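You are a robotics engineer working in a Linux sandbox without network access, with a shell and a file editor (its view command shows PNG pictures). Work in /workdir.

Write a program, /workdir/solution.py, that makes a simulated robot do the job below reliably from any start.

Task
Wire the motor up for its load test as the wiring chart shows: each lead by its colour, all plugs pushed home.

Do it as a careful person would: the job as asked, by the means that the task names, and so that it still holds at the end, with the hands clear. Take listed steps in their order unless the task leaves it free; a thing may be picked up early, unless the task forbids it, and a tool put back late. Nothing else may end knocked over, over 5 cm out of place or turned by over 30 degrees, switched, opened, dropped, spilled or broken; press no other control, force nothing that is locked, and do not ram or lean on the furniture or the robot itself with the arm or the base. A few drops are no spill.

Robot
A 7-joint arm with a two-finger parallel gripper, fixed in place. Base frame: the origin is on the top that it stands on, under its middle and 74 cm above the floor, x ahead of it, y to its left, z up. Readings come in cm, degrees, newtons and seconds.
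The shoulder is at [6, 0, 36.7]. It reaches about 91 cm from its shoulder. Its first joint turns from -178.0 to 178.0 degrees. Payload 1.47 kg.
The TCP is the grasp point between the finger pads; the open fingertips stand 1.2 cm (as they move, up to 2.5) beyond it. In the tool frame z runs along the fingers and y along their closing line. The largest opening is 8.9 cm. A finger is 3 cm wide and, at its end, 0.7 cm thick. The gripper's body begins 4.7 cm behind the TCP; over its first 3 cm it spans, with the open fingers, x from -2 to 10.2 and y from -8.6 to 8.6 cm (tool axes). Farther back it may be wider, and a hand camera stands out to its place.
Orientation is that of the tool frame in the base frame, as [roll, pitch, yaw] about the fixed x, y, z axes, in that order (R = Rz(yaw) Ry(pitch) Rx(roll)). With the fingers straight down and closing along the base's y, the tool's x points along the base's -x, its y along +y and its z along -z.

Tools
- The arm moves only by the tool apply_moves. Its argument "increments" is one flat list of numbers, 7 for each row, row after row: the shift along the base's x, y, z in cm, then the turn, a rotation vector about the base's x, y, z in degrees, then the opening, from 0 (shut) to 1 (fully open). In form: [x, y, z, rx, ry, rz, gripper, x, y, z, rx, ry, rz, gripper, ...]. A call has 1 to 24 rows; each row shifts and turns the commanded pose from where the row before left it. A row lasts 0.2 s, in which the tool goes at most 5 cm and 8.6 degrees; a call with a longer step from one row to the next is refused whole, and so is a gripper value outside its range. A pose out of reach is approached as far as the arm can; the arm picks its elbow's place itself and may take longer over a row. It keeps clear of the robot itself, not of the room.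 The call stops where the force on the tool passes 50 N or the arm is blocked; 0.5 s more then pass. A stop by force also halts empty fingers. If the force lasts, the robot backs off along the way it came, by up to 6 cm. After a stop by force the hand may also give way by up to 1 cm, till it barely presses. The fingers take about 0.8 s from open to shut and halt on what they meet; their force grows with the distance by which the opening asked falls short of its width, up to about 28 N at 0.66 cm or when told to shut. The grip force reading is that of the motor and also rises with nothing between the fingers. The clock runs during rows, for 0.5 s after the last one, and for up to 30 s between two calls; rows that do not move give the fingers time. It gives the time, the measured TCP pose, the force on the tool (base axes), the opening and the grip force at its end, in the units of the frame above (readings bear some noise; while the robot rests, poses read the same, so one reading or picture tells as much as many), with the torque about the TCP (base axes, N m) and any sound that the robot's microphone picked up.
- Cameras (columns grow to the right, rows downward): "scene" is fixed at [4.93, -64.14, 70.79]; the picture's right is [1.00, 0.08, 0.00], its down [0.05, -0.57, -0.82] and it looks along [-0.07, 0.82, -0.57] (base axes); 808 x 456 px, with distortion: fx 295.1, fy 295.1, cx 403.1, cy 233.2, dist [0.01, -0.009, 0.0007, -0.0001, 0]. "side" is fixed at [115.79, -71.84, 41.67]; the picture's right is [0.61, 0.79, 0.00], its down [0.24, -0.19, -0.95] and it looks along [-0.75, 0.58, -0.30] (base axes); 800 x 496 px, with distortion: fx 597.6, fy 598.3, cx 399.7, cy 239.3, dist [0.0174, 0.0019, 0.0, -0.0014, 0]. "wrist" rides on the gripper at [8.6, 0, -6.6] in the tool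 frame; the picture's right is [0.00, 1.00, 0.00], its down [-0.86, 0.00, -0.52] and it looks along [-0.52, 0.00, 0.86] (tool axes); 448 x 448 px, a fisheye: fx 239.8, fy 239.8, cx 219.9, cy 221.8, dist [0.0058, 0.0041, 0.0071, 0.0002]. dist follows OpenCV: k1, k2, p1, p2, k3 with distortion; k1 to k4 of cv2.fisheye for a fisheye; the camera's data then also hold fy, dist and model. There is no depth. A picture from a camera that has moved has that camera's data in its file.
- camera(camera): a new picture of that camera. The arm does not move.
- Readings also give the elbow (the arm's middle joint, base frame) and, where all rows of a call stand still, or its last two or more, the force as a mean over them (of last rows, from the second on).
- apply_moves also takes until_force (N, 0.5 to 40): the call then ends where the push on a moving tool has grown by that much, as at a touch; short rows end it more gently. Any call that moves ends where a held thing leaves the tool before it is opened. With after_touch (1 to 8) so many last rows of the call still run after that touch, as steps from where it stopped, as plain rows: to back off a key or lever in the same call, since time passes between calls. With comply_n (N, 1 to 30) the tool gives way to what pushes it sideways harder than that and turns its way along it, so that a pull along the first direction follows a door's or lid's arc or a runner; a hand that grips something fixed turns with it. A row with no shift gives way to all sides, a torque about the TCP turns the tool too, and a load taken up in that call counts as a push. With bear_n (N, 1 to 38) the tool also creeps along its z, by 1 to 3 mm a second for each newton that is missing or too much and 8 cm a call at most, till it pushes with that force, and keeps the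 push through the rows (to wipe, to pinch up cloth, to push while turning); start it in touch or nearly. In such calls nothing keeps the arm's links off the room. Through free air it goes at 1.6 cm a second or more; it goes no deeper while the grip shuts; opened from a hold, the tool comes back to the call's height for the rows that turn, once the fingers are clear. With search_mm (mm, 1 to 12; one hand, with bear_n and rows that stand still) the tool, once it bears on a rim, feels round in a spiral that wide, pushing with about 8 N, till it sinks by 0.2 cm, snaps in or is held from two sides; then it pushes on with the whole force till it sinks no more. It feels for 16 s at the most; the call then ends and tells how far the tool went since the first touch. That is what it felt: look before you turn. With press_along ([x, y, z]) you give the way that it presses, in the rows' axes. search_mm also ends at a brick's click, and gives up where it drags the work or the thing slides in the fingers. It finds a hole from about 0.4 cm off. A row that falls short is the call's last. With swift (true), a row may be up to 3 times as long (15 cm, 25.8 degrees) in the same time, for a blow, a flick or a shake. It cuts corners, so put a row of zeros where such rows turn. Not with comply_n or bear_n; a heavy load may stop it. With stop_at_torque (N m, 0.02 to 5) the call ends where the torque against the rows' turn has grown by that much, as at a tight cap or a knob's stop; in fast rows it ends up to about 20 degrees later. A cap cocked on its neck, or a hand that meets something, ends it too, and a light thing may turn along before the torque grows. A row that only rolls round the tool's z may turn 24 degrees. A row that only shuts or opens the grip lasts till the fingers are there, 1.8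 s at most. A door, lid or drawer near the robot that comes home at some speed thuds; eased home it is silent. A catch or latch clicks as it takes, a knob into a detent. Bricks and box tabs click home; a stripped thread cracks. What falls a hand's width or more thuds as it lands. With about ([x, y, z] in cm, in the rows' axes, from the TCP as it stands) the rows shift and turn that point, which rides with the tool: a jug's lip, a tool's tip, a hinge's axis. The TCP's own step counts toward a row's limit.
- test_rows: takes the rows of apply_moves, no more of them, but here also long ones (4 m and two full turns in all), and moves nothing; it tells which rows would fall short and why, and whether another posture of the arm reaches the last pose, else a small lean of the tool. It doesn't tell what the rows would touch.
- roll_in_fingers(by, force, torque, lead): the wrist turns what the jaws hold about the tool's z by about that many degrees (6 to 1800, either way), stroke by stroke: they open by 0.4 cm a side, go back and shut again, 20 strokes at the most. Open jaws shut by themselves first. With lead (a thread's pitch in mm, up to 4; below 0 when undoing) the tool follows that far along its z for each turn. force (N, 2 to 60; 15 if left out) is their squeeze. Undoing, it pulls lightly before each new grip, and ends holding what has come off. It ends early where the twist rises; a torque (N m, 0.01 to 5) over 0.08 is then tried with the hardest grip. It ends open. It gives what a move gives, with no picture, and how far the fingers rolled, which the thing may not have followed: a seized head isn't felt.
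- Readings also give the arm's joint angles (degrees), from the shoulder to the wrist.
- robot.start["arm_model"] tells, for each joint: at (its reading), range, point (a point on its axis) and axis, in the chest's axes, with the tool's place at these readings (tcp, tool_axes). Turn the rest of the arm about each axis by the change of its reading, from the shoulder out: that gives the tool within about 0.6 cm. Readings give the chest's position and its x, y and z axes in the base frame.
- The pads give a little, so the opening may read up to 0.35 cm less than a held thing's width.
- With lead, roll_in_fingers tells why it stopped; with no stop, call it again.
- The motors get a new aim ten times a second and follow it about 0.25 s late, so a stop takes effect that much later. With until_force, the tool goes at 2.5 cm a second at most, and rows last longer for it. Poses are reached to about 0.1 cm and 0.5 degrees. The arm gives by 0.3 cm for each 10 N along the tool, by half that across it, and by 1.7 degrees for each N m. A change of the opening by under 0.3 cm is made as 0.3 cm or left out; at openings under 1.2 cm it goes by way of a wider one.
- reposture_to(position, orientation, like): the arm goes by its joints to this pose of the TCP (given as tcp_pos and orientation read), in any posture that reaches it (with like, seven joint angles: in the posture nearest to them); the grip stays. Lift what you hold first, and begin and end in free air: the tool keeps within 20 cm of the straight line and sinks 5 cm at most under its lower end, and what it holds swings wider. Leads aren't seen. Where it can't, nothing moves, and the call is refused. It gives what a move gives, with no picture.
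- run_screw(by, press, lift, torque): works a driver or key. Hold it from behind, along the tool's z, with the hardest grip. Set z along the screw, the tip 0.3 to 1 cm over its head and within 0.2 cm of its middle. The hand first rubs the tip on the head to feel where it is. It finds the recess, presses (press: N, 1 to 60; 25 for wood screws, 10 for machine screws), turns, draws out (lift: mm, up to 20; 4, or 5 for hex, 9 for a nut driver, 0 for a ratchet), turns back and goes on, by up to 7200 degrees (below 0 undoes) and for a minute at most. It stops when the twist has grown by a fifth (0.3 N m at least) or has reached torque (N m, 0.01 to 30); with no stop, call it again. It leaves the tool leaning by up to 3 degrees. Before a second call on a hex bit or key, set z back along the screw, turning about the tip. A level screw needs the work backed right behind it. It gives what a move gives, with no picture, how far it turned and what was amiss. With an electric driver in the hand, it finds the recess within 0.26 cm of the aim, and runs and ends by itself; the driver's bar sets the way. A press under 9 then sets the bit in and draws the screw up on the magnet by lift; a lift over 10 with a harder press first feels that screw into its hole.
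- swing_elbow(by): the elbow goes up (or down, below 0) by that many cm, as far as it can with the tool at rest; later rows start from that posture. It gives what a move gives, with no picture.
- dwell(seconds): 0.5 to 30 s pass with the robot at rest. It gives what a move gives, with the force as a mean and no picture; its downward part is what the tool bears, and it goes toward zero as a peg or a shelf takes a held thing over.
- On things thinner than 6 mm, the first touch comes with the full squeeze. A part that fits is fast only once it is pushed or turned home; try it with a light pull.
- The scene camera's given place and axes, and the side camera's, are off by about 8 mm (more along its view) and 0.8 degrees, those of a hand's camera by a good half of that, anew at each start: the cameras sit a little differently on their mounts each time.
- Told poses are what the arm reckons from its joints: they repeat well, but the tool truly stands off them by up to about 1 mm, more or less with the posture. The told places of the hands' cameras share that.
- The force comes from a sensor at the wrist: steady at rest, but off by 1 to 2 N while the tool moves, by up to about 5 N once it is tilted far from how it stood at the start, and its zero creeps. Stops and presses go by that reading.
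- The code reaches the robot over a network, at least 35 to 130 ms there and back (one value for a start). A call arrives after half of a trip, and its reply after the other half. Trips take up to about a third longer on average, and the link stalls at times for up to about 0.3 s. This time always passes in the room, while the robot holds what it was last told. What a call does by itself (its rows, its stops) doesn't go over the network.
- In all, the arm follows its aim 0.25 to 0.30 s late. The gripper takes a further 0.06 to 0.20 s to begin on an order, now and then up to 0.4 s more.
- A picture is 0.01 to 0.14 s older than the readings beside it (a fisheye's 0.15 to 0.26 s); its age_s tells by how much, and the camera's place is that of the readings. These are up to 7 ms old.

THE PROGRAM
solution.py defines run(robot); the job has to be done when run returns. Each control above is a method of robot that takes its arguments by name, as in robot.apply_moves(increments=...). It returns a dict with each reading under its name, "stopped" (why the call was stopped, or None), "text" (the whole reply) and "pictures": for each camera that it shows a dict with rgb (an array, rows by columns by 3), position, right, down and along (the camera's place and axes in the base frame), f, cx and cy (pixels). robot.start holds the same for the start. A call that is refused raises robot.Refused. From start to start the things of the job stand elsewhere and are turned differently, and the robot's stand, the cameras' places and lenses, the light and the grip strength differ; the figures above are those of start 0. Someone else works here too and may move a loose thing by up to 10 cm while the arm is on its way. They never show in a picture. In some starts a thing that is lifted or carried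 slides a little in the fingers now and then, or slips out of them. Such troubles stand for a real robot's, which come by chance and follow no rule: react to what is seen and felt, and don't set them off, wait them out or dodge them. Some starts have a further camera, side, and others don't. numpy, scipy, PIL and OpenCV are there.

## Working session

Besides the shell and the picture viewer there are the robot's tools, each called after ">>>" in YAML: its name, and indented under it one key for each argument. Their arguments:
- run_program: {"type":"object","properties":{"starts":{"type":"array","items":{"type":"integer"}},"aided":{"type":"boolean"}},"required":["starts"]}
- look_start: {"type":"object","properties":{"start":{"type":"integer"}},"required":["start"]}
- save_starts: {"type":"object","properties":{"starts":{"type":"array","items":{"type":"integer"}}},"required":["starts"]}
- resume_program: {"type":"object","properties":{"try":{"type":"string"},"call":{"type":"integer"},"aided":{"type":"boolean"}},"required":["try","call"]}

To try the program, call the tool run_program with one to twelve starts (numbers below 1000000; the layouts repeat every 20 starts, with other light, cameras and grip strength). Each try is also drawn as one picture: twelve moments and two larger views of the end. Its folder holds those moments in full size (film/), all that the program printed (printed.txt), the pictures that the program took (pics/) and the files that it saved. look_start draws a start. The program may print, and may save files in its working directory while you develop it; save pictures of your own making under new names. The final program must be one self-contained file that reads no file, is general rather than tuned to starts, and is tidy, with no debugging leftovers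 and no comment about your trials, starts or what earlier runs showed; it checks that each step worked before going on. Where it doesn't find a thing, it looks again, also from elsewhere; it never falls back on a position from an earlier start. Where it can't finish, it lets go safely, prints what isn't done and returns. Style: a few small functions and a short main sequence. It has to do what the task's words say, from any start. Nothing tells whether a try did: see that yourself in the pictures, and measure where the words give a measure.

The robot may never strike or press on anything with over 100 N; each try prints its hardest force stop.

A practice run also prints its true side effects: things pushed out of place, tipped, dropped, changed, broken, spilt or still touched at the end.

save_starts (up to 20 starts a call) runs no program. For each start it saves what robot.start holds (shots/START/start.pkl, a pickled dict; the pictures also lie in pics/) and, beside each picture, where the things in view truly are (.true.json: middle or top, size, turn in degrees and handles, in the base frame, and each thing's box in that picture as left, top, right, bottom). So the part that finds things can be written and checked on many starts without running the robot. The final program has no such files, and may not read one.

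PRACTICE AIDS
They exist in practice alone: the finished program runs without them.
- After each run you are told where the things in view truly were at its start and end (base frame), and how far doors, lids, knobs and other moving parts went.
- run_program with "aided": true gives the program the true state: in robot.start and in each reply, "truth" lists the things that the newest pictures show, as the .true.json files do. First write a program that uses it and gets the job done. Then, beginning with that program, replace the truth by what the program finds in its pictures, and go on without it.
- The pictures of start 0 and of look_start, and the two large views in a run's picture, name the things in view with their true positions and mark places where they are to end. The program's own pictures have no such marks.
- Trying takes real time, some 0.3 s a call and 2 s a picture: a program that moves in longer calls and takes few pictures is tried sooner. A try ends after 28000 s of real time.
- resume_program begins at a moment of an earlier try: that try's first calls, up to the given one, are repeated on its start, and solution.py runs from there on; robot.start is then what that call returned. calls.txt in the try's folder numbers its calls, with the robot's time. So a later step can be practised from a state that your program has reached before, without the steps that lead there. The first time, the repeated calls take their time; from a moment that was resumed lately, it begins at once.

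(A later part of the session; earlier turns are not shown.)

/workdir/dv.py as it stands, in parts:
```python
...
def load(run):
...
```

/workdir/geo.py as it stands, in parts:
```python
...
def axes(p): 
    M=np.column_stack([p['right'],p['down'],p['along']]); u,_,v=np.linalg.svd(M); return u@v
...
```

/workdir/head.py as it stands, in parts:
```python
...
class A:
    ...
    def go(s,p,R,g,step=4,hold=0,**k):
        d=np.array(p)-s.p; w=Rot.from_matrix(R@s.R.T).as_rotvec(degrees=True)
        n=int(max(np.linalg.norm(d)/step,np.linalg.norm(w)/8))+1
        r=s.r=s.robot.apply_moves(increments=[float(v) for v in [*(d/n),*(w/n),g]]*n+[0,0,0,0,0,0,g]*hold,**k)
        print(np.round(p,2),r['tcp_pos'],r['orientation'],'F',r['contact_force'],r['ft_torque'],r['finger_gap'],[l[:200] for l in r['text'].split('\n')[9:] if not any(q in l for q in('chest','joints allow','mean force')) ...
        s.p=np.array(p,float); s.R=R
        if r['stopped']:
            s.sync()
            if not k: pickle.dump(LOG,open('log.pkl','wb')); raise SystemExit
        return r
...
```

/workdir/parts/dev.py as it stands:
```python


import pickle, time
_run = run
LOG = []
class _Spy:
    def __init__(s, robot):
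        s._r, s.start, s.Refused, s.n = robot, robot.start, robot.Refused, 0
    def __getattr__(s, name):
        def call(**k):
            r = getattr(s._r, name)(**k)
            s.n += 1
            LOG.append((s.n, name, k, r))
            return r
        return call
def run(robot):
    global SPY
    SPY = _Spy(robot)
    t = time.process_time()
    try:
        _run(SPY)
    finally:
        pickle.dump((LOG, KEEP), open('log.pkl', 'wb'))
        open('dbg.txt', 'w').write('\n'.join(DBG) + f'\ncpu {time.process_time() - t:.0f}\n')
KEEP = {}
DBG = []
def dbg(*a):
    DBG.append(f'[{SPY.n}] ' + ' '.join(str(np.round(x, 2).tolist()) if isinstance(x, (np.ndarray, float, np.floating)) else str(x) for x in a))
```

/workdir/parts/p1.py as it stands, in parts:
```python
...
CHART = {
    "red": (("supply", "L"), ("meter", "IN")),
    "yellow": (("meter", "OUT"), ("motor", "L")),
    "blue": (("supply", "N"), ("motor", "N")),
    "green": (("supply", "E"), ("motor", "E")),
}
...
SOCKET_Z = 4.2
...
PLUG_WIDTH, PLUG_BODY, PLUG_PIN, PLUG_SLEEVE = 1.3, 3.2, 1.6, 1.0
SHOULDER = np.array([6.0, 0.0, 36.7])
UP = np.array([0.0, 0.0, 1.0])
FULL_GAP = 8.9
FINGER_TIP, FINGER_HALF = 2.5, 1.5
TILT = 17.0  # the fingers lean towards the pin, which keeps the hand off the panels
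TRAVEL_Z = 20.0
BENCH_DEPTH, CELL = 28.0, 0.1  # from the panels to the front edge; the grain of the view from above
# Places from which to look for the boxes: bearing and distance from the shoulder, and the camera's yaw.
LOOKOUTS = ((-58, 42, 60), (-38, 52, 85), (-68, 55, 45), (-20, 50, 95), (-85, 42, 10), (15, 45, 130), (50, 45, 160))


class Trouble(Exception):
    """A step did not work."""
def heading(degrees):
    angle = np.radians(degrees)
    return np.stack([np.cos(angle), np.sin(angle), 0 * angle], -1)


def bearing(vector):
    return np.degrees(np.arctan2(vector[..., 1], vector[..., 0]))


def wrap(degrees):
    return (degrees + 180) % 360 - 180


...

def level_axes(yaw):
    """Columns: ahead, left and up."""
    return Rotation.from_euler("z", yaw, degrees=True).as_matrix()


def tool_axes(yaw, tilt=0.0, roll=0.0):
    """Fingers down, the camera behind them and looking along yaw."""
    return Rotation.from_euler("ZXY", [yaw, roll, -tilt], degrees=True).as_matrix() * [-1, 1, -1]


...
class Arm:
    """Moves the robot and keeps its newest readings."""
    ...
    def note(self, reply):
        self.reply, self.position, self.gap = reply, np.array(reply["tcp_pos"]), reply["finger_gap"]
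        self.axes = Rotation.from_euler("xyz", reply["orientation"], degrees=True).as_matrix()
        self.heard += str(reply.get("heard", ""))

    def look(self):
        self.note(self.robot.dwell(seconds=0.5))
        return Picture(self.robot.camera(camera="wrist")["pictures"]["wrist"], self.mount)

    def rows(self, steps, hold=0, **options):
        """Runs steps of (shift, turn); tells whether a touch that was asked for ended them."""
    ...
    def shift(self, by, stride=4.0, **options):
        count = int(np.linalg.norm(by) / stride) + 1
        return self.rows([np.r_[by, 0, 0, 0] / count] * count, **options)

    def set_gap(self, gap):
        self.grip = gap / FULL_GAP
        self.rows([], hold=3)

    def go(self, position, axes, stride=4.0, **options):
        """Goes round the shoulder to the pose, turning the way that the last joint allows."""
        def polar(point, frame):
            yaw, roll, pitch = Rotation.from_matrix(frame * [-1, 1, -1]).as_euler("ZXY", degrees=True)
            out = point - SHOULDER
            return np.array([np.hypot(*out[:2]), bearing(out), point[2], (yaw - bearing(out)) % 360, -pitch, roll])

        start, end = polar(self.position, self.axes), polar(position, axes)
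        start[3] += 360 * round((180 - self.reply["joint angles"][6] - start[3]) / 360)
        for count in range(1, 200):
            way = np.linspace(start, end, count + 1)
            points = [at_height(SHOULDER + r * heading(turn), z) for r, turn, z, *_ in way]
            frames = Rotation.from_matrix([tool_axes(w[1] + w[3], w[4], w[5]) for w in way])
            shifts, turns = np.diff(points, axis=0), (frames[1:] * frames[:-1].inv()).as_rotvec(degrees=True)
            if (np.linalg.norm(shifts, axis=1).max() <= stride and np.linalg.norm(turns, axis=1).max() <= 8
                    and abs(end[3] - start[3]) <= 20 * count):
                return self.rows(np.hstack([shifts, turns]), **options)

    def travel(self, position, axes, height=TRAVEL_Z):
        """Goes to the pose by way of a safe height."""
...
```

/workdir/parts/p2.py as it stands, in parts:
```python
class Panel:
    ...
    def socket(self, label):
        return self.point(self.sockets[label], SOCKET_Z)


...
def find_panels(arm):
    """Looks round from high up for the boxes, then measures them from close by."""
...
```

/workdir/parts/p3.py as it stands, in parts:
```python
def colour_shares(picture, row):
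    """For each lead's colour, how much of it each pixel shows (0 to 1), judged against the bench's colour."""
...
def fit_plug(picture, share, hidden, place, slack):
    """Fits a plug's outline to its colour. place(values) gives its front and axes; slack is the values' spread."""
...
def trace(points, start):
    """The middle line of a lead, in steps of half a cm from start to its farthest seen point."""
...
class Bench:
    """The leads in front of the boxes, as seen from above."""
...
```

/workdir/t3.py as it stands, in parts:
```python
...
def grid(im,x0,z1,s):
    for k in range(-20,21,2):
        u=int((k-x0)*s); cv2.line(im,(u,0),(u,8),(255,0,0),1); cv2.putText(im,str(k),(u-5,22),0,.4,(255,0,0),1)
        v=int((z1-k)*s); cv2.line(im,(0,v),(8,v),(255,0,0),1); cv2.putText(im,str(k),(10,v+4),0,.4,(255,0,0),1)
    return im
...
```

View /workdir/view/a.png

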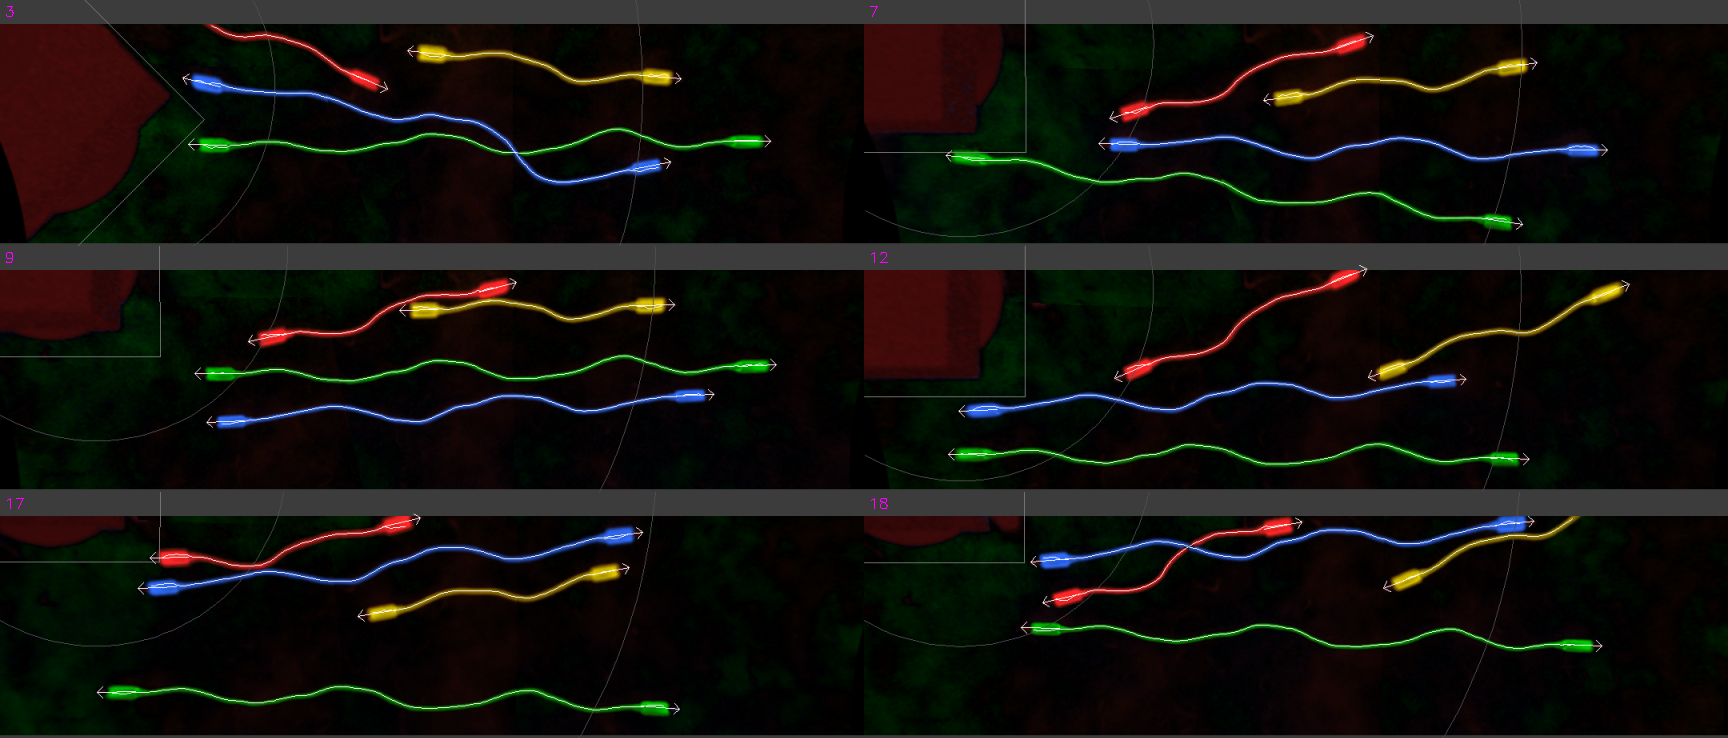

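```bash
cd /workdir
cat > parts/probe3.py <<'E'


def run(robot):
    arm = Arm(robot)
    def test(pos,axes,full=False):
        d=pos-arm.position; t=Rotation.from_matrix(axes@arm.axes.T).as_rotvec(degrees=True)
        r=robot.test_rows(increments=[d[0],d[1],0,*t,0.27,0,0,d[2],0,0,0,0.27])
        dbg(pos[:2],round(np.hypot(*(pos-SHOULDER)[:2]),1), {k:v for k,v in r.items() if k!='pictures'} if full else r['text'][:230])
    arm.go(np.array([30,-18,20.]),tool_axes(180,17)); arm.set_gap(2.4)
    test(np.array([19,-13,2.9]),tool_axes(180,17),True)
    for p in ((17,-13),(15,-14),(12,-17),(9,-20),(18,-8),(20,-4),(8,-22)):
        test(np.array([*p,2.9]),tool_axes(180,17))
    dbg('tilt0')
    for yaw in (180,0):
        arm.go(np.array([30,-18,20.]),tool_axes(yaw,0))
        for p in ((24,-14),(22,-13),(20,-12),(18,-11)):
            test(np.array([*p,2.6]),tool_axes(yaw,0))
    dbg('far')
    arm.go(np.array([70,-18,20.]),tool_axes(20,17))
    for x,yaw in ((78,20),(80,20),(82,20),(70,-5),(70,-12),(70,-18),(70,-25),(70,-35),(50,-20),(50,-30)):
        dbg(yaw); test(np.array([x,-18,2.9]),tool_axes(yaw,17))
E
cat parts/p1.py parts/p2.py parts/p3.py parts/probe3.py parts/dev.py > solution.py
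```

```text
(no output)
```

>>> resume_program:
  try: "011_start9"
  call: 46

```text
start 9: the program ran to its end; ended at 69 s after 31 calls; force stops 0; side effects: none; picture: runs/012_start9/film.png
truly, at the start (base frame, cm): red test lead middle [41.7, -8.0, 0.3]; red test plug middle [27.1, -11.2, 0.7], turned -153.0 degrees; red test plug middle [56.2, -4.8, 0.7], turned 152.0 degrees; yellow test lead middle [61.0, -7.4, 0.3]; yellow test plug middle [46.1, -7.7, 0.7], turned -143.0 degrees; yellow test plug middle [75.9, -7.1, 0.7], turned 169.0 degrees; blue test lead middle [51.4, -19.9, 0.3]; blue test plug middle [22.1, -21.5, 0.7], turned -171.0 degrees; blue test plug middle [80.8, -18.3, 0.7], turned 165.0 degrees; green test lead middle [54.6, -15.1, 0.3]; green test plug middle [20.7, -15.6, 0.7], turned -146.0 degrees; green test plug middle [88.5, -14.6, 0.7], turned -156.0 degrees
truly, at the end (base frame, cm): red test lead middle [41.7, -8.0, 0.3]; red test plug middle [27.1, -11.2, 0.7], turned -153.0 degrees; red test plug middle [56.2, -4.8, 0.7], turned 152.0 degrees; yellow test lead middle [61.0, -7.4, 0.3]; yellow test plug middle [46.1, -7.7, 0.7], turned -143.0 degrees; yellow test plug middle [75.9, -7.1, 0.7], turned 169.0 degrees; blue test lead middle [51.4, -19.9, 0.3]; blue test plug middle [22.1, -21.5, 0.7], turned -171.0 degrees; blue test plug middle [80.8, -18.3, 0.7], turned 165.0 degrees; green test lead middle [54.6, -15.1, 0.3]; green test plug middle [20.7, -15.6, 0.7], turned -146.0 degrees; green test plug middle [88.5, -14.6, 0.7], turned -156.0 degrees
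```

```bash
cd /workdir && cut -c1-420 runs/012_start9/dbg.txt
```

```text
[3] [19.0, -13.0] 18.4 {'stopped': None, 'text': 'every row is in reach', 'every row is in reach': ''}
[4] [17.0, -13.0] 17.0 every row is in reach
[5] [15.0, -14.0] 16.6 would fall short: row 2 (row 2: the arm would meet the robot's body; short by 9.7 cm and 0.0 degrees; another posture of the arm reaches the last pose)
[6] [12.0, -17.0] 18.0 would fall short: row 2 (row 2: the arm would meet the robot's body; short by 4.8 cm and 0.0 degrees; no clear posture reaches the last pose from here; it does with the tool turned by [29.0, 0.0, -9.0] degrees about the base axes)
[7] [9.0, -20.0] 20.2 every row is in reach
[8] [18.0, -8.0] 14.4 every row is in reach
[9] [20.0, -4.0] 14.6 every row is in reach
[10] [8.0, -22.0] 22.1 every row is in reach
[10] tilt0
[12] [24.0, -14.0] 22.8 every row is in reach
[13] [22.0, -13.0] 20.6 every row is in reach
[14] [20.0, -12.0] 18.4 every row is in reach
[15] [18.0, -11.0] 16.3 would fall short: row 2 (row 2: joint 2, 4 at its end (1 is at the shoulder); short by 13.2 cm and 0.0 degrees; another posture of the arm reaches the last pose)
[17] [24.0, -14.0] 22.8 every row is in reach
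[18] [22.0, -13.0] 20.6 would fall short: row 2 (row 2: the arm would meet the robot's body; short by 1.3 cm and 0.0 degrees; no clear posture reaches the last pose from here; it does with the tool turned by [-11.0, 11.0, 0.0] degrees about the base axes
[19] [20.0, -12.0] 18.4 would fall short: row 2 (row 2: the arm would meet the robot's body; short by 12.4 cm and 0.0 degrees; no clear posture reaches the last pose from here; it does with the tool turned by [-11.0, 11.0, 0.0] degrees about the base axe
[20] [18.0, -11.0] 16.3 would fall short: row 2 (row 2: joint 4, 7 at its end (1 is at the shoulder); short by 16.1 cm and 0.0 degrees; no clear posture reaches the last pose from here; it does with the tool turned by [0.0, 15.0, 0.0] degrees about the b
[20] far
[21] 20
[22] [78.0, -18.0] 74.2 every row is in reach
[22] 20
[23] [80.0, -18.0] 76.2 every row is in reach
[23] 20
[24] [82.0, -18.0] 78.1 would fall short: row 2 (row 2: the arm is stretched; short by 4.3 cm and 0.0 degrees; no clear posture reaches the last pose from here; it does with the tool turned by [-12.0, -27.0, -6.0] degrees about the base axes)
[24] -5
[25] [70.0, -18.0] 66.5 every row is in reach
[25] -12
[26] [70.0, -18.0] 66.5 every row is in reach
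[26] -18
[27] [70.0, -18.0] 66.5 every row is in reach
[27] -25
[28] [70.0, -18.0] 66.5 every row is in reach
[28] -35
[29] [70.0, -18.0] 66.5 every row is in reach
[29] -20
[30] [50.0, -18.0] 47.5 every row is in reach
[30] -30
[31] [50.0, -18.0] 47.5 every row is in reach
cpu 0
```

```bash
cd /workdir
python - <<'E'
s=open('/workdir/parts/p1.py').read()
s=s.replace('''def level_axes(yaw):''','''def twist(point, yaw):
    """The yaw against the way out from the shoulder, within the range that the wrist can turn through."""
    return (yaw - bearing(point - SHOULDER) - LEAST_TWIST) % 360 + LEAST_TWIST


def level_axes(yaw):''')
s=s.replace("(yaw - bearing(out)) % 360, -pitch","twist(point, yaw), -pitch")
s=s.replace('''def tool_axes(yaw, tilt=0.0, roll=0.0):
    """Fingers down, the camera behind them and looking along yaw."""
    return Rotation.from_euler("ZXY", [yaw, roll, -tilt], degrees=True).as_matrix() * [-1, 1, -1]''','''def tool_axes(yaw, tilt=0.0, roll=0.0):
    """Fingers down, the camera behind them and looking along yaw."""
    angles = np.stack(np.broadcast_arrays(yaw, roll, -tilt), -1)
    return Rotation.from_euler("ZXY", angles, degrees=True).as_matrix() * [-1, 1, -1]''')
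s=s.replace("TRAVEL_Z = 20.0\n",'''TRAVEL_Z = 20.0
LEAST_TWIST = -25.0
# The hand as blocks in the tool frame: x from and to, half its width, z from and to.
HAND = ((-1.5, 1.5, 1.9, -0.5, 2.5), (-1.5, 1.5, 4.0, -3.0, -1.0), (-2.0, 2.0, 6.3, -6.0, -3.5),
        (-3.8, 3.8, 5.3, -20.0, -7.5), (-5.6, -3.8, 2.5, -12.0, -8.4), (3.8, 10.8, 1.8, -12.0, -5.5))
''')
open('/workdir/parts/p1.py','w').write(s)
E
cat > parts/p4.py <<'E'


End = namedtuple("End", "colour socket path yaw anchor")
Grip = namedtuple("Grip", "end point yaw tilt gap target")


def survey(arm, panels, plugged):
    row, pictures = panels["meter"], []
    for place in sorted(row.point(np.array([-26, -3, 20]), 18, 8), key=lambda p: np.linalg.norm(p - arm.position)):
        while np.linalg.norm((place - SHOULDER)[:2]) < 26:
            place = place - 0.5 * (row.axes[:, 0] + row.axes[:, 1])
        arm.travel(place, tool_axes(row.yaw, -10), 18)
        pictures.append(arm.look())
    return Bench(panels, pictures, plugged)


def loose_ends(bench, panels, plugged):
    """The ends that are still to be plugged in; yaw is None where the plug itself is out of sight."""
    ends = []
    for colour, sockets in CHART.items():
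        free, cable = [s for s in sockets if s not in plugged], bench.cable[colour]
        if not free or len(cable) < 50:
            continue
        anchor = next((panels[name].point(panels[name].sockets[label], 0.5, 4.2)
                       for name, label in sockets if (name, label) in plugged), None)
        found = [(trace(cable, front), yaw) for front, yaw in bench.plugs[colour][:len(free)]]
        if not found:
            found = [(trace(cable, trace(cable, cable[0] if anchor is None else anchor)[-1]), None)]
        for path, yaw in found:
            on_left = (path[0] - path[-1]) @ panels["meter"].axes[:, 1] > 0
            ends.append(End(colour, free[0] if on_left else free[-1], path, yaw, anchor))
    return ends


def tcp_over(tips, yaw, tilt):
    """Where the TCP is when the fingertips stand on the bench at these points."""
    sine, cosine = np.sin(np.radians(tilt)), np.cos(np.radians(tilt))
    return tips * [1, 1, 0] - FINGER_TIP * sine * heading(yaw) + UP * (FINGER_TIP * cosine + FINGER_HALF * sine)


def arm_room(panels, plugged, tips, yaws, tilt):
    """For grips on the bench, how many cm are to spare round the hand and in the arm's reach."""
    row, tcps, frames = panels["meter"], tcp_over(tips, yaws, tilt), tool_axes(yaws, tilt)
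    hand = np.array([point for x0, x1, half, z0, z1 in HAND
                     for point in product(np.linspace(x0, x1, 4), np.linspace(-half, half, 7), (z0, z1))])
    points = tcps[:, None] + hand @ frames.transpose(0, 2, 1)
    blocks = [(row.point(0, 0, -10), row.axes, (10.4, 27.6, 16)), (np.array([0, 5, 0]), np.eye(3), (15.2, 19.7, 11.2))]
    blocks += [(panels[name].socket(label), row.axes, (6, 1.2, 1.2)) for name, label in plugged]
    rooms = [(abs((points - middle) @ axes) - half).max(2).min(1) for middle, axes, half in blocks]
    rooms.append(np.linalg.norm((points - SHOULDER)[..., :2], axis=2).min(1) - 9.5)
    flanges = tcps - 24.7 * frames[..., 2] - SHOULDER
    along = (flanges * frames[..., 2]).sum(1)
    rooms.append(63.3 - np.hypot(along, np.sqrt((flanges ** 2).sum(1) - along ** 2) - 7.6))
    rooms.append(np.linalg.norm(flanges[:, :2], axis=1) - 21.5)
    rooms.append((160 + LEAST_TWIST + 17 - abs(twist(tcps, yaws) - 160 - LEAST_TWIST - 22)) / 8)
    return np.min(rooms, 0)


def finger_room(bench, colour, tips, yaws, gap):
    """For grips on the bench, how many cm are to spare between the open fingers and other cables."""
    prints = np.array(list(product(np.linspace(-1.3, 1.3, 5), np.linspace(-1, 1, 7) * (gap / 2 + 0.45), [0])))
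    others = np.vstack([cable for name, cable in bench.cable.items() if name != colour] + [SHOULDER])
    points = tips[:, None] + prints @ level_axes(yaws[:, None]).transpose(0, 2, 1)
    return cKDTree(others[:, :2]).query(points[..., :2])[0].min(1) - 0.45


def plug_room(bench, panels, plugged, colour, fronts, yaws):
    """The room that there is for taking plugs which lie so, and turning them to the panels the short way."""
    tips = fronts - GRIP_BACK * heading(yaws)
    turn = bearing(tips - SHOULDER) + twist(tips, yaws) - panels["meter"].yaw
    return np.min([arm_room(panels, plugged, tips, yaws, TILT), (190 - turn) / 8,
                   finger_room(bench, colour, tips, yaws, PLUG_GAP)], 0)


def plan_drag(bench, panels, plugged, end):
    """The cost and grip of the best pull that leaves the end's plug where it can be taken; None without one."""
    row, path = panels["meter"], end.path
    spots = np.array([i for i in (3, *range(12, min(len(path) - 10, 60))) if i > 3 or end.yaw is not None])
    outward = bearing(path[spots - 3] - path[spots + 3])
    spots, outward, flips = np.tile(spots, 2), np.tile(outward, 2), np.repeat([0, 180], len(spots))
    gaps = np.where(spots == 3, PLUG_GAP, CABLE_GAP)
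    usable = ((arm_room(panels, plugged, path[spots], outward + flips, 0) > 0)
              & (np.where(spots == 3, *(finger_room(bench, end.colour, path[spots], outward, gap)
                                         for gap in (PLUG_GAP, CABLE_GAP))) > 0))
    best = None
    for index in sorted(np.flatnonzero(usable), key=spots.__getitem__)[:12:3] if usable.any() else ():
        point, yaw = path[spots[index]], outward[index] + flips[index]
        tail = path[0] - point + (heading(bearing(path[0] - path[4])) * 3 if end.yaw is None else 0)
        length = np.linalg.norm(tail)
        angles, pulls = (grid.ravel() for grid in np.meshgrid(np.arange(-105, 106, 15), np.arange(3, 25, 3)))
        ways = bearing(-tail) + angles
        targets = point + pulls[:, None] * heading(ways)
        lags = 2 * np.degrees(np.arctan(np.tan(np.radians(angles / 2)) * np.exp(-pulls / max(length, 4))))
        yaws = ways + 180 - lags
        fronts = targets + length * heading(yaws)
        fine = (arm_room(panels, plugged, targets, yaws + flips[index], 0) > 0)
        fine &= abs(twist(targets, yaws + flips[index]) - twist(point, yaw)) < 150
        fine &= np.maximum((row.middle - targets) @ row.axes[:, 0], (row.middle - fronts) @ row.axes[:, 0]) < BENCH_DEPTH - 5
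        if end.anchor is not None:
            leash = max(np.linalg.norm(point - end.anchor), (len(path) - spots[index]) / 2 - 6)
            fine &= np.linalg.norm(targets - end.anchor, axis=1) < leash
        room = np.minimum(plug_room(bench, panels, plugged, end.colour, fronts, yaws), 2 + length / 8)
        costs = np.where(fine, 0.1 * pulls + 0.15 * length + 0.005 * abs(angles) - room - 2 * np.minimum(room, 0), np.inf)
        k = costs.argmin()
        if fine.any() and (best is None or costs[k] < best[0]):
            best = costs[k], Grip(end, point, yaw, 0, gaps[index], (targets[k], yaws[k] + flips[index]))
    return best


def choose_grip(bench, panels, plugged):
    """A plug that can be taken as it lies, or else a pull that frees one."""
    ends = loose_ends(bench, panels, plugged)
    for end in ends:
        if end.yaw is not None and plug_room(bench, panels, plugged, end.colour, end.path[:1], np.array([end.yaw]))[0] > 0:
            return Grip(end, end.path[0] - GRIP_BACK * heading(end.yaw), end.yaw, TILT, PLUG_GAP, None)
    drags = [drag for drag in (plan_drag(bench, panels, plugged, end) for end in ends) if drag]
    if not drags:
        raise Trouble("no loose lead is within reach")
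    return min(drags, key=lambda drag: drag[0])[1]


def aim_at_plug(picture, panels, plugged, grip):
    """The grip, set right by a close picture of the plug."""
    colour = grip.end.colour
    bench = Bench(panels, [picture], plugged)
    near = [plug for plug in bench.plugs[colour] if np.linalg.norm(plug[0] - grip.end.path[0]) < 2]
    if not near:
        raise Trouble(f"the {colour} plug is no longer where it was")
    shares = colour_shares(picture, panels["meter"])
    hidden = np.max([shares[name] for name in shares if name != colour], 0) > 0.4

    def place(values):
        return near[0][0] + [*values[:2], 0], level_axes(near[0][1] + values[2])

    values, misfit = fit_plug(picture, shares[colour], hidden, place, np.array([1, 1, 20.0]))
    front, yaw = place(values)[0], near[0][1] + values[2]
    dbg('aim', colour, front, yaw, 'moved', front - grip.end.path[0], wrap(yaw - grip.yaw), 'misfit', misfit)
    if misfit > 0.25 or plug_room(bench, panels, plugged, colour, front[None], np.array([yaw]))[0] < -0.3:
        raise Trouble(f"the {colour} plug cannot be taken as it lies")
    return grip._replace(point=front - GRIP_BACK * heading(yaw), yaw=yaw)


def aim_at_cable(picture, panels, plugged, grip):
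    """The grip, set right by a close picture of the cable."""
    cable = Bench(panels, [picture], plugged).cable[grip.end.colour]
    near = cable[np.linalg.norm(cable - grip.point, axis=1) < 1.6]
    if len(near) < 50:
        raise Trouble(f"the {grip.end.colour} lead is no longer where it was")
    dbg('aim cable', near.mean(0) - grip.point)
    return grip._replace(point=near.mean(0))


def take(arm, panels, plugged, grip):
    """Looks at the spot once more, and shuts the fingers on it."""
    arm.grip = grip.gap / FULL_GAP
    arm.travel(tcp_over(grip.point, grip.yaw, grip.tilt) + UP * 6, tool_axes(grip.yaw, grip.tilt), 18)
    grip = (aim_at_cable if grip.target else aim_at_plug)(arm.look(), panels, plugged, grip)
    tcp = tcp_over(grip.point, grip.yaw, grip.tilt) + UP * (0.1 if grip.gap == PLUG_GAP else 0)
    arm.go(tcp + UP * 1.5, tool_axes(grip.yaw, grip.tilt), until_force=5)
    arm.go(tcp, tool_axes(grip.yaw, grip.tilt), stride=0.2, until_force=3)
    dbg('down', arm.position - tcp, arm.reply['contact_force'], arm.reply['joint angles'])
    if np.linalg.norm(arm.position - tcp) > 0.3:
        raise Trouble("the fingers did not get down to the bench")
    arm.set_gap(0)
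    dbg('gap', arm.gap)
    if not (1.1 < arm.gap < 1.5 if grip.gap == PLUG_GAP else 0.1 < arm.gap < 0.7):
        raise Trouble(f"the fingers missed the {grip.end.colour} lead")


def carry(arm, position, axes):
    if arm.go(position, axes, until_force=8):
        raise Trouble("the lead is caught")


def drag(arm, grip):
    point, yaw = grip.target
    carry(arm, arm.position + UP * 2, arm.axes)
    carry(arm, tcp_over(point, yaw, 0) + UP * 2, tool_axes(yaw))
    arm.shift(-UP * 1.7, stride=0.3, until_force=3)
    arm.set_gap(grip.gap)


def press_in(arm, hole, ahead):
    """Pushes the pin at the hole, giving way to the side; tells how far the hand went, and whether it snapped."""
    arm.rows([], hold=3)
    rest, rest_torque, start = np.array(arm.reply["mean force"]), np.array(arm.reply["ft_torque"]), arm.position
    force, moment, sent, arm.heard = np.zeros(3), np.zeros(3), np.zeros(3), ""
    for _ in range(22):
        step = 0.3 * ahead + 0.05 * (force - (force @ ahead) * ahead)
        turn = np.clip(8 * (moment - (moment @ ahead) * ahead), -1.5, 1.5)
        arm.rows([np.r_[step, turn]], hold=2, about=(hole - arm.position).tolist())
        sent, force = sent + step, arm.reply["mean force"] - rest
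        moment = arm.reply["ft_torque"] - rest_torque - np.cross(hole + 0.4 * ahead - arm.position, force) / 100
        depth = (arm.position - hole) @ ahead + GRIP_BACK + FINGER_TIP * np.sin(np.radians(TILT)) + PLUG_PIN
        dbg('  push', depth, force @ level_axes(bearing(ahead)), moment, arm.heard)
        if "snap" in arm.heard:
            arm.shift((force @ ahead) / 14 * ahead, hold=1)
            return True
        if -force @ ahead > (28 if depth > 0.6 else 8):
            break
    arm.shift(-(sent @ ahead) * ahead, stride=0.6)
    return False


def plug_in(arm, panels, end):
    panel, hole = panels[end.socket[0]], panels[end.socket[0]].socket(end.socket[1])
    axes, ahead = tool_axes(panel.yaw, TILT), panel.axes[:, 0]
    home = tcp_over(hole - GRIP_BACK * ahead, panel.yaw, TILT) + UP * (SOCKET_Z - PLUG_WIDTH / 2 + 0.1)
    carry(arm, arm.position + UP * 3, arm.axes)
    out = (hole - arm.position) @ ahead
    if out < 9:
        carry(arm, arm.position - (9 - out) * ahead, arm.axes)
    carry(arm, home - 8 * ahead + 3 * UP, axes)
    arm.look()
    carry(arm, home - 2.6 * ahead, axes)
    arm.look()
    for right, up in ((0, 0), (0, 0.22), (0, -0.22), (0.2, 0.11), (-0.2, 0.11), (0.2, -0.11), (-0.2, -0.11)):
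        dbg('poke', right, up)
        arm.go(home + panel.axes @ [-2.0, -right, up], axes)
        if press_in(arm, hole, ahead):
            arm.set_gap(PLUG_GAP)
            arm.shift(UP * 4 - ahead)
            return
    carry(arm, home - 8 * ahead, axes)
    raise Trouble(f"the {end.colour} plug did not go in")


def let_go(arm):
    """Lays down what the fingers hold and lifts the hand."""
    if arm.grip == 0 and arm.gap > 0.1:
        arm.shift(UP * (3.1 - arm.position[2]), stride=0.5, until_force=4)
    arm.set_gap(PLUG_GAP)
    arm.shift(UP * max(18 - arm.position[2], 0))


def run(robot):
    arm = Arm(robot)
    arm.shift(UP * (48 - arm.position[2]))
    euler = Rotation.from_matrix(tool_axes(60, 10)).as_euler("xyz", degrees=True)
    arm.note(robot.reposture_to(position=[28, -35.6, 46], orientation=euler.tolist(), like=[-60, 0, 0, 105, 0, 85, 60]))
    panels = find_panels(arm)
    KEEP['mount'] = arm.mount; KEEP['panels'] = {n: [*p.middle[:2], p.yaw] for n, p in panels.items()}; KEEP['steps'] = []
    plugged = []
    for _ in range(22):
        if len(plugged) == 8:
            break
        try:
            bench = survey(arm, panels, plugged)
            KEEP['steps'].append([SPY.n, list(plugged), None])
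            grip = choose_grip(bench, panels, plugged)
            KEEP['steps'][-1][2] = (grip.end.colour, grip.point, grip.yaw, grip.target)
            dbg('GRIP', grip.end.colour, grip.end.socket, grip.point, grip.yaw, *(grip.target or ()))
            take(arm, panels, plugged, grip)
            if grip.target:
                drag(arm, grip)
            else:
                plug_in(arm, panels, grip.end)
                plugged.append(grip.end.socket)
        except Trouble as trouble:
            dbg('TROUBLE', trouble)
        let_go(arm)
    dbg('END', len(plugged))
E
sed -i 's/^LEAST_TWIST = -25.0/LEAST_TWIST = -25.0\nPLUG_GAP, CABLE_GAP = 2.3, 1.6\nGRIP_BACK = 1.85  # from the front of a plug to the middle of the fingertips/' parts/p1.py
cat > build.sh <<'E'
cd /workdir && cat parts/p1.py parts/p2.py parts/p3.py parts/p4.py parts/dev.py > solution.py && python -m py_compile solution.py
E
sh build.sh
cat > t5.py <<'E'
from dv import *
for s in (3,7,9,12,17,18):
    LOG,KEEP,panels,pics=load(f'011_start{s}')
    t=time.process_time()
    b=Bench(panels,pics[-3:],[])
    print(s)
    for e in loose_ends(b,panels,[]):
        r=plug_room(b,panels,[],e.colour,e.path[:1],np.array([e.yaw]))[0]
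        d=plan_drag(b,panels,[],e) if r<0 else None
        print(' ',e.colour,e.socket,e.path[0,:2].round(1),round(e.yaw),round(r,1),d and (round(d[0],1),d[1].point[:2].round(1),round(d[1].yaw),d[1].target[0][:2].round(1),round(d[1].target[1])))
    print(time.process_time()-t)
E
python t5.py
```

```text
3
  red ('meter', 'IN') [ 32.3 -25.5] -69 -7.0 (np.float64(-0.0), array([ 31.8, -24.2]), 112, array([ 17.7, -29.2]), 557)
  yellow ('meter', 'OUT') [ 39.1 -26.5] 129 -2.3 (np.float64(1.3), array([ 49.6, -41.2]), 107, array([ 47.3, -56. ]), 101)
  yellow ('motor', 'L') [ 58.8 -50.7] -49 -1.3 (np.float64(-0.7), array([ 55.1, -46.6]), -38, array([ 52.9, -48.6]), 342)
  blue ('supply', 'N') [16.7 -9.3] 122 -1.2 (np.float64(-0.8), array([ 21.3, -15.7]), 130, array([ 26.5, -23.1]), 125)
  blue ('motor', 'N') [ 50.2 -57.5] -34 0.9 None
  green ('supply', 'E') [ 11.6 -15.4] 133 -0.3 (np.float64(-1.1), array([ 16.8, -20.2]), 141, array([ 20. , -25.3]), 129)
  green ('motor', 'E') [ 61.1 -64.2] -44 -5.4 (np.float64(2.4), array([ 51.2, -53.3]), 115, array([ 42.2, -52.8]), 512)
1.4107582340000002
7
  red ('meter', 'IN') [56.   0.5] 19 -3.2 (np.float64(1.8), array([41.1, -4. ]), 38, array([ 28.4, -12. ]), 26)
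  red ('supply', 'L') [26.1 -8.8] -162 1.1 None
  yellow ('motor', 'L') [76.3 -2.6] 9 -0.7 (np.float64(-1.1), array([70.1, -3.9]), 24, array([65.6, -7.9]), 30)
  yellow ('meter', 'OUT') [45.3 -6.8] -173 2.4 None
  blue ('supply', 'N') [ 24.8 -12.5] 179 0.9 None
  blue ('motor', 'N') [ 85.1 -13.2] -1 -1.2 (np.float64(-0.6), array([ 74.5, -13.9]), 11, array([ 67. , -18.9]), 20)
  green ('supply', 'E') [  5.6 -14. ] 175 -4.8 (np.float64(1.5), array([ 20.5, -16.6]), 165, array([ 32.3, -18.7]), 170)
  green ('motor', 'E') [ 74.6 -22.3] -9 0.5 None
1.185409446
9
  red ('meter', 'IN') [57.1 -4.6] 15 -3.5 (np.float64(1.9), array([39.4, -9.8]), 210, array([ 26.6, -17.6]), 205)
  red ('supply', 'L') [ 26.6 -11.3] -168 1.3 None
  yellow ('motor', 'L') [76.7 -7.1] 2 -1.7 None
  yellow ('meter', 'OUT') [45.6 -7.7] -179 -1.2 None
  blue ('motor', 'N') [ 81.7 -18.4] 3 0.5 None
  blue ('supply', 'N') [ 21.4 -21.6] -178 3.1 None
  green ('motor', 'E') [ 89.5 -14.7] 1 -5.7 (np.float64(2.4), array([ 73. , -13.6]), 169, array([ 61.2, -16. ]), 544)
  green ('supply', 'E') [ 20.  -15.6] 179 3.1 None
0.9243563359999998
12
  red ('meter', 'IN') [55.2  1.9] 22 -4.6 (np.float64(-0.0), array([41.1, -4. ]), 43, array([ 39.6, -15.9]), 53)
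  red ('supply', 'L') [ 26.7 -10.6] -156 1.8 None
  yellow ('motor', 'L') [88. -0.] 21 -3.4 (np.float64(-0.4), array([75.7, -5.5]), 177, array([ 66.3, -13. ]), 213)
  yellow ('meter', 'OUT') [ 58.4 -10.6] -160 -0.2 (np.float64(0.5), array([63.7, -8.5]), -150, array([65.6, -6.1]), 213)
  blue ('supply', 'N') [  7.3 -15.2] -177 -4.8 (np.float64(0.2), array([ 23.3, -13.4]), 171, array([ 35.2, -15.1]), 179)
  blue ('motor', 'N') [ 67.6 -11.4] 4 0.9 None
  green ('supply', 'E') [  6.  -20.6] -179 -0.5 (np.float64(0.1), array([ 19.9, -21.3]), 347, array([ 34.5, -18. ]), 367)
  green ('motor', 'E') [ 75.4 -21.2] -3 1.3 None
1.1978406910000006
17
  red ('supply', 'L') [ 14.3 -12.9] -179 -0.5 None
  red ('meter', 'IN') [45.  -8.4] 13 -4.9 None
  yellow ('motor', 'L') [ 71.1 -14.5] 10 1.1 None
  yellow ('meter', 'OUT') [ 40.3 -20. ] -171 2.4 None
  blue ('motor', 'N') [72.8 -9.9] 7 -3.6 None
  blue ('supply', 'N') [ 12.8 -16.7] -177 -1.1 (np.float64(-0.6), array([ 20.5, -15.9]), 10, array([ 25.8, -23.1]), 327)
  green ('supply', 'E') [  7.8 -29.8] -178 5.6 None
  green ('motor', 'E') [ 77.4 -31.7] -4 0.4 None
0.7859484100000005
18
  red ('meter', 'IN') [47.1 -8.7] 11 -4.6 (np.float64(1.2), array([ 31. , -15.3]), 46, array([ 21.8, -27.1]), 39)
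  red ('supply', 'L') [ 17.9 -18.2] -166 1.2 None
  yellow ('meter', 'OUT') [ 60.4 -16.2] -158 0.5 None
  blue ('motor', 'N') [76.1 -8.5] 5 -5.0 None
  blue ('supply', 'N') [ 16.4 -13.3] -176 -0.1 None
  green ('motor', 'E') [ 84.6 -23.9] -2 -3.3 (np.float64(-0.3), array([ 71.9, -23.3]), 159, array([ 61.3, -28.9]), 556)
  green ('supply', 'E') [ 15.2 -21.7] 178 0.8 None
0.9243497760000006
```

>>> run_program:
  starts: [7]
  aided: true

```text
start 7: the program ran to its end; ended at 653 s after 471 calls; force stops 0; side effects: none; picture: runs/013_start7/film.png
truly, at the start (base frame, cm): red test lead middle [41.3, -4.3, 0.3]; red test plug middle [27.0, -8.7, 0.7], turned -148.0 degrees; red test plug middle [55.5, 0.1, 0.7], turned 156.0 degrees; yellow test lead middle [61.0, -4.9, 0.3]; yellow test plug middle [46.2, -6.9, 0.7], turned -136.0 degrees; yellow test plug middle [75.7, -2.9, 0.7], turned 175.0 degrees; blue test lead middle [55.1, -13.0, 0.3]; blue test plug middle [25.7, -12.7, 0.7], turned -175.0 degrees; blue test plug middle [84.5, -13.3, 0.7], turned 161.0 degrees; green test lead middle [40.3, -18.3, 0.3]; green test plug middle [6.7, -14.2, 0.7], turned -153.0 degrees; green test plug middle [74.0, -22.3, 0.7], turned -163.0 degrees
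truly, at the end (base frame, cm): red test lead middle [40.4, -6.0, 3.3]; red test plug middle [35.8, 2.2, 4.2], turned 146.0 degrees; red test plug middle [46.8, 2.2, 4.2], turned -98.0 degrees; yellow test lead middle [60.3, -5.5, 3.0]; yellow test plug middle [53.2, 2.2, 4.2], turned 21.0 degrees; yellow test plug middle [64.2, 2.2, 4.2], turned -135.0 degrees; blue test lead middle [51.9, -9.3, 1.5]; blue test plug middle [31.0, 2.2, 4.2], turned 135.0 degrees; blue test plug middle [69.0, 2.2, 4.2], turned -51.0 degrees; green test lead middle [50.1, -10.6, 1.4]; green test plug middle [26.2, 2.2, 4.2], turned 72.0 degrees; green test plug middle [73.8, 2.2, 4.2], turned -124.0 degrees
```

```bash
cd /workdir
cp solution.py v1.py; grep -v push runs/013_start7/dbg.txt | cut -c1-170
```

```text
[49] GRIP red ('supply', 'L') [27.95, -8.21, 0.5] -162.86
[53] aim red [26.07, -9.03, 0.65] -162.62 moved [-0.12, -0.27, 0.15] 0.24 misfit 0.04
[55] down [0.01, -0.06, 0.0] [0.2, -0.2, 0.4] [11.9, 20.7, -22.5, 160.2, -1.6, 15.6, -26.2]
[56] gap 1.33
[63] poke 0 0
[88] GRIP blue ('supply', 'N') [26.64, -12.57, 0.5] 179.22
[92] aim blue [24.71, -12.64, 0.65] 179.58 moved [-0.09, -0.1, 0.15] 0.36 misfit 0.04
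[94] down [0.06, -0.02, -0.09] [0.0, -0.3, 0.6] [-17.2, 20.0, -9.5, 157.9, -13.5, 17.9, -12.7]
[95] gap 1.33
[102] poke 0 0
[126] GRIP green ('motor', 'E') [72.78, -22.0, 0.5] -8.54
[130] aim green [74.61, -22.09, 0.65] -7.5 moved [0.01, 0.19, 0.15] 1.03 misfit 0.03
[132] down [-0.02, 0.06, 0.02] [-0.3, -0.7, 0.2] [-16.8, 60.2, -1.8, 82.1, 12.2, 21.1, 159.3]
[133] gap 1.33
[140] poke 0 0
[167] GRIP green ('supply', 'E') [21.97, -14.9, 0.5] 172.31 [30.97, -15.14, 0.5] 178.51
[171] aim cable [-0.0, -0.07, 0.0]
[173] down [-0.05, 0.0, 0.04] [0.3, -0.4, 1.0] [57.5, -37.2, -128.6, 162.7, -104.8, 29.3, 37.0]
[174] gap 0.35
[189] GRIP green ('supply', 'E') [23.0, -15.34, 0.5] 176.95
[193] aim green [21.19, -15.28, 0.65] 177.91 moved [0.03, -0.04, 0.15] 0.96 misfit 0.04
[195] down [0.02, -0.01, -0.01] [-0.1, -0.4, 0.2] [-10.1, 20.2, -21.5, 161.1, -2.7, 15.0, -26.4]
[196] gap 1.33
[203] poke 0 0
[227] GRIP blue ('motor', 'N') [74.62, -13.44, 0.5] 6.33 [70.41, -17.72, 0.5] 20.93
[231] aim cable [-0.02, 0.1, 0.0]
[233] down [0.02, -0.01, -0.09] [0.2, -0.1, 0.4] [-18.5, 75.4, 16.1, 48.9, -18.2, 58.0, 169.6]
[234] gap 0.32
[249] GRIP blue ('motor', 'N') [77.55, -15.48, 0.5] 14.06
[253] aim blue [79.23, -14.79, 0.65] 15.86 moved [-0.12, 0.24, 0.15] 1.8 misfit 0.03
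[255] down [-0.02, 0.0, -0.05] [0.0, -0.1, 0.0] [-24.9, 68.7, 16.5, 67.2, -10.2, 31.7, 151.7]
[256] gap 1.33
[263] poke 0 0
[292] GRIP yellow ('motor', 'L') [66.31, -5.39, 0.5] 13.47 [51.94, -9.7, 0.5] 16.7
[296] aim cable [-0.03, 0.24, 0.0]
[298] down [0.05, -0.01, -0.01] [-0.2, -0.1, 0.3] [-7.8, 52.8, 3.3, 91.1, -4.4, 36.2, 164.4]
[299] gap 0.29
[314] GRIP yellow ('motor', 'L') [60.2, -7.67, 0.5] 8.57
[318] aim yellow [62.2, -7.18, 0.65] 9.74 moved [0.18, 0.22, 0.15] 1.17 misfit 0.12
[320] down [0.01, 0.01, -0.04] [-0.5, 0.1, 0.3] [-16.0, 41.5, 8.4, 122.4, 14.6, 0.6, 145.4]
[321] gap 1.33
[328] poke 0 0
[355] GRIP red ('meter', 'IN') [50.24, -3.84, 0.5] 29.0 [52.21, -6.1, 0.5] 67.64
[359] aim cable [-0.06, 0.13, 0.0]
[361] down [0.05, 0.03, 0.05] [-0.1, 0.0, 0.5] [-16.1, 33.8, 8.8, 131.3, -17.2, 15.9, 158.8]
[362] gap 0.32
[377] GRIP red ('meter', 'IN') [53.72, -2.16, 0.5] 63.94
[381] aim red [54.39, -0.52, 0.65] 64.48 moved [-0.14, -0.02, 0.15] 0.54 misfit 0.02
[383] down [0.09, 0.04, -0.02] [-0.4, 0.3, 0.4] [-29.3, 37.8, 21.5, 128.8, 17.8, 11.8, 85.9]
[384] gap 1.33
[392] poke 0 0
[418] GRIP yellow ('meter', 'OUT') [48.6, -8.48, 0.5] 27.36 [51.6, -8.51, 0.5] 368.6
[422] aim cable [-0.07, 0.11, 0.0]
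[424] down [0.04, 0.09, 0.0] [-0.1, 0.5, 0.6] [-24.8, 33.3, 10.5, 132.9, -22.6, 15.4, 158.4]
[425] gap 0.32
[440] GRIP yellow ('meter', 'OUT') [47.47, -8.81, 0.5] -178.36
[444] aim yellow [45.6, -8.91, 0.65] -178.49 moved [-0.02, -0.04, 0.15] -0.12 misfit 0.09
[446] down [0.01, 0.01, 0.03] [0.0, 0.5, 0.3] [1.7, 38.1, -11.9, 118.5, 6.5, 41.3, -15.4]
[447] gap 1.33
[454] poke 0 0
[471] END 8
cpu 25
```

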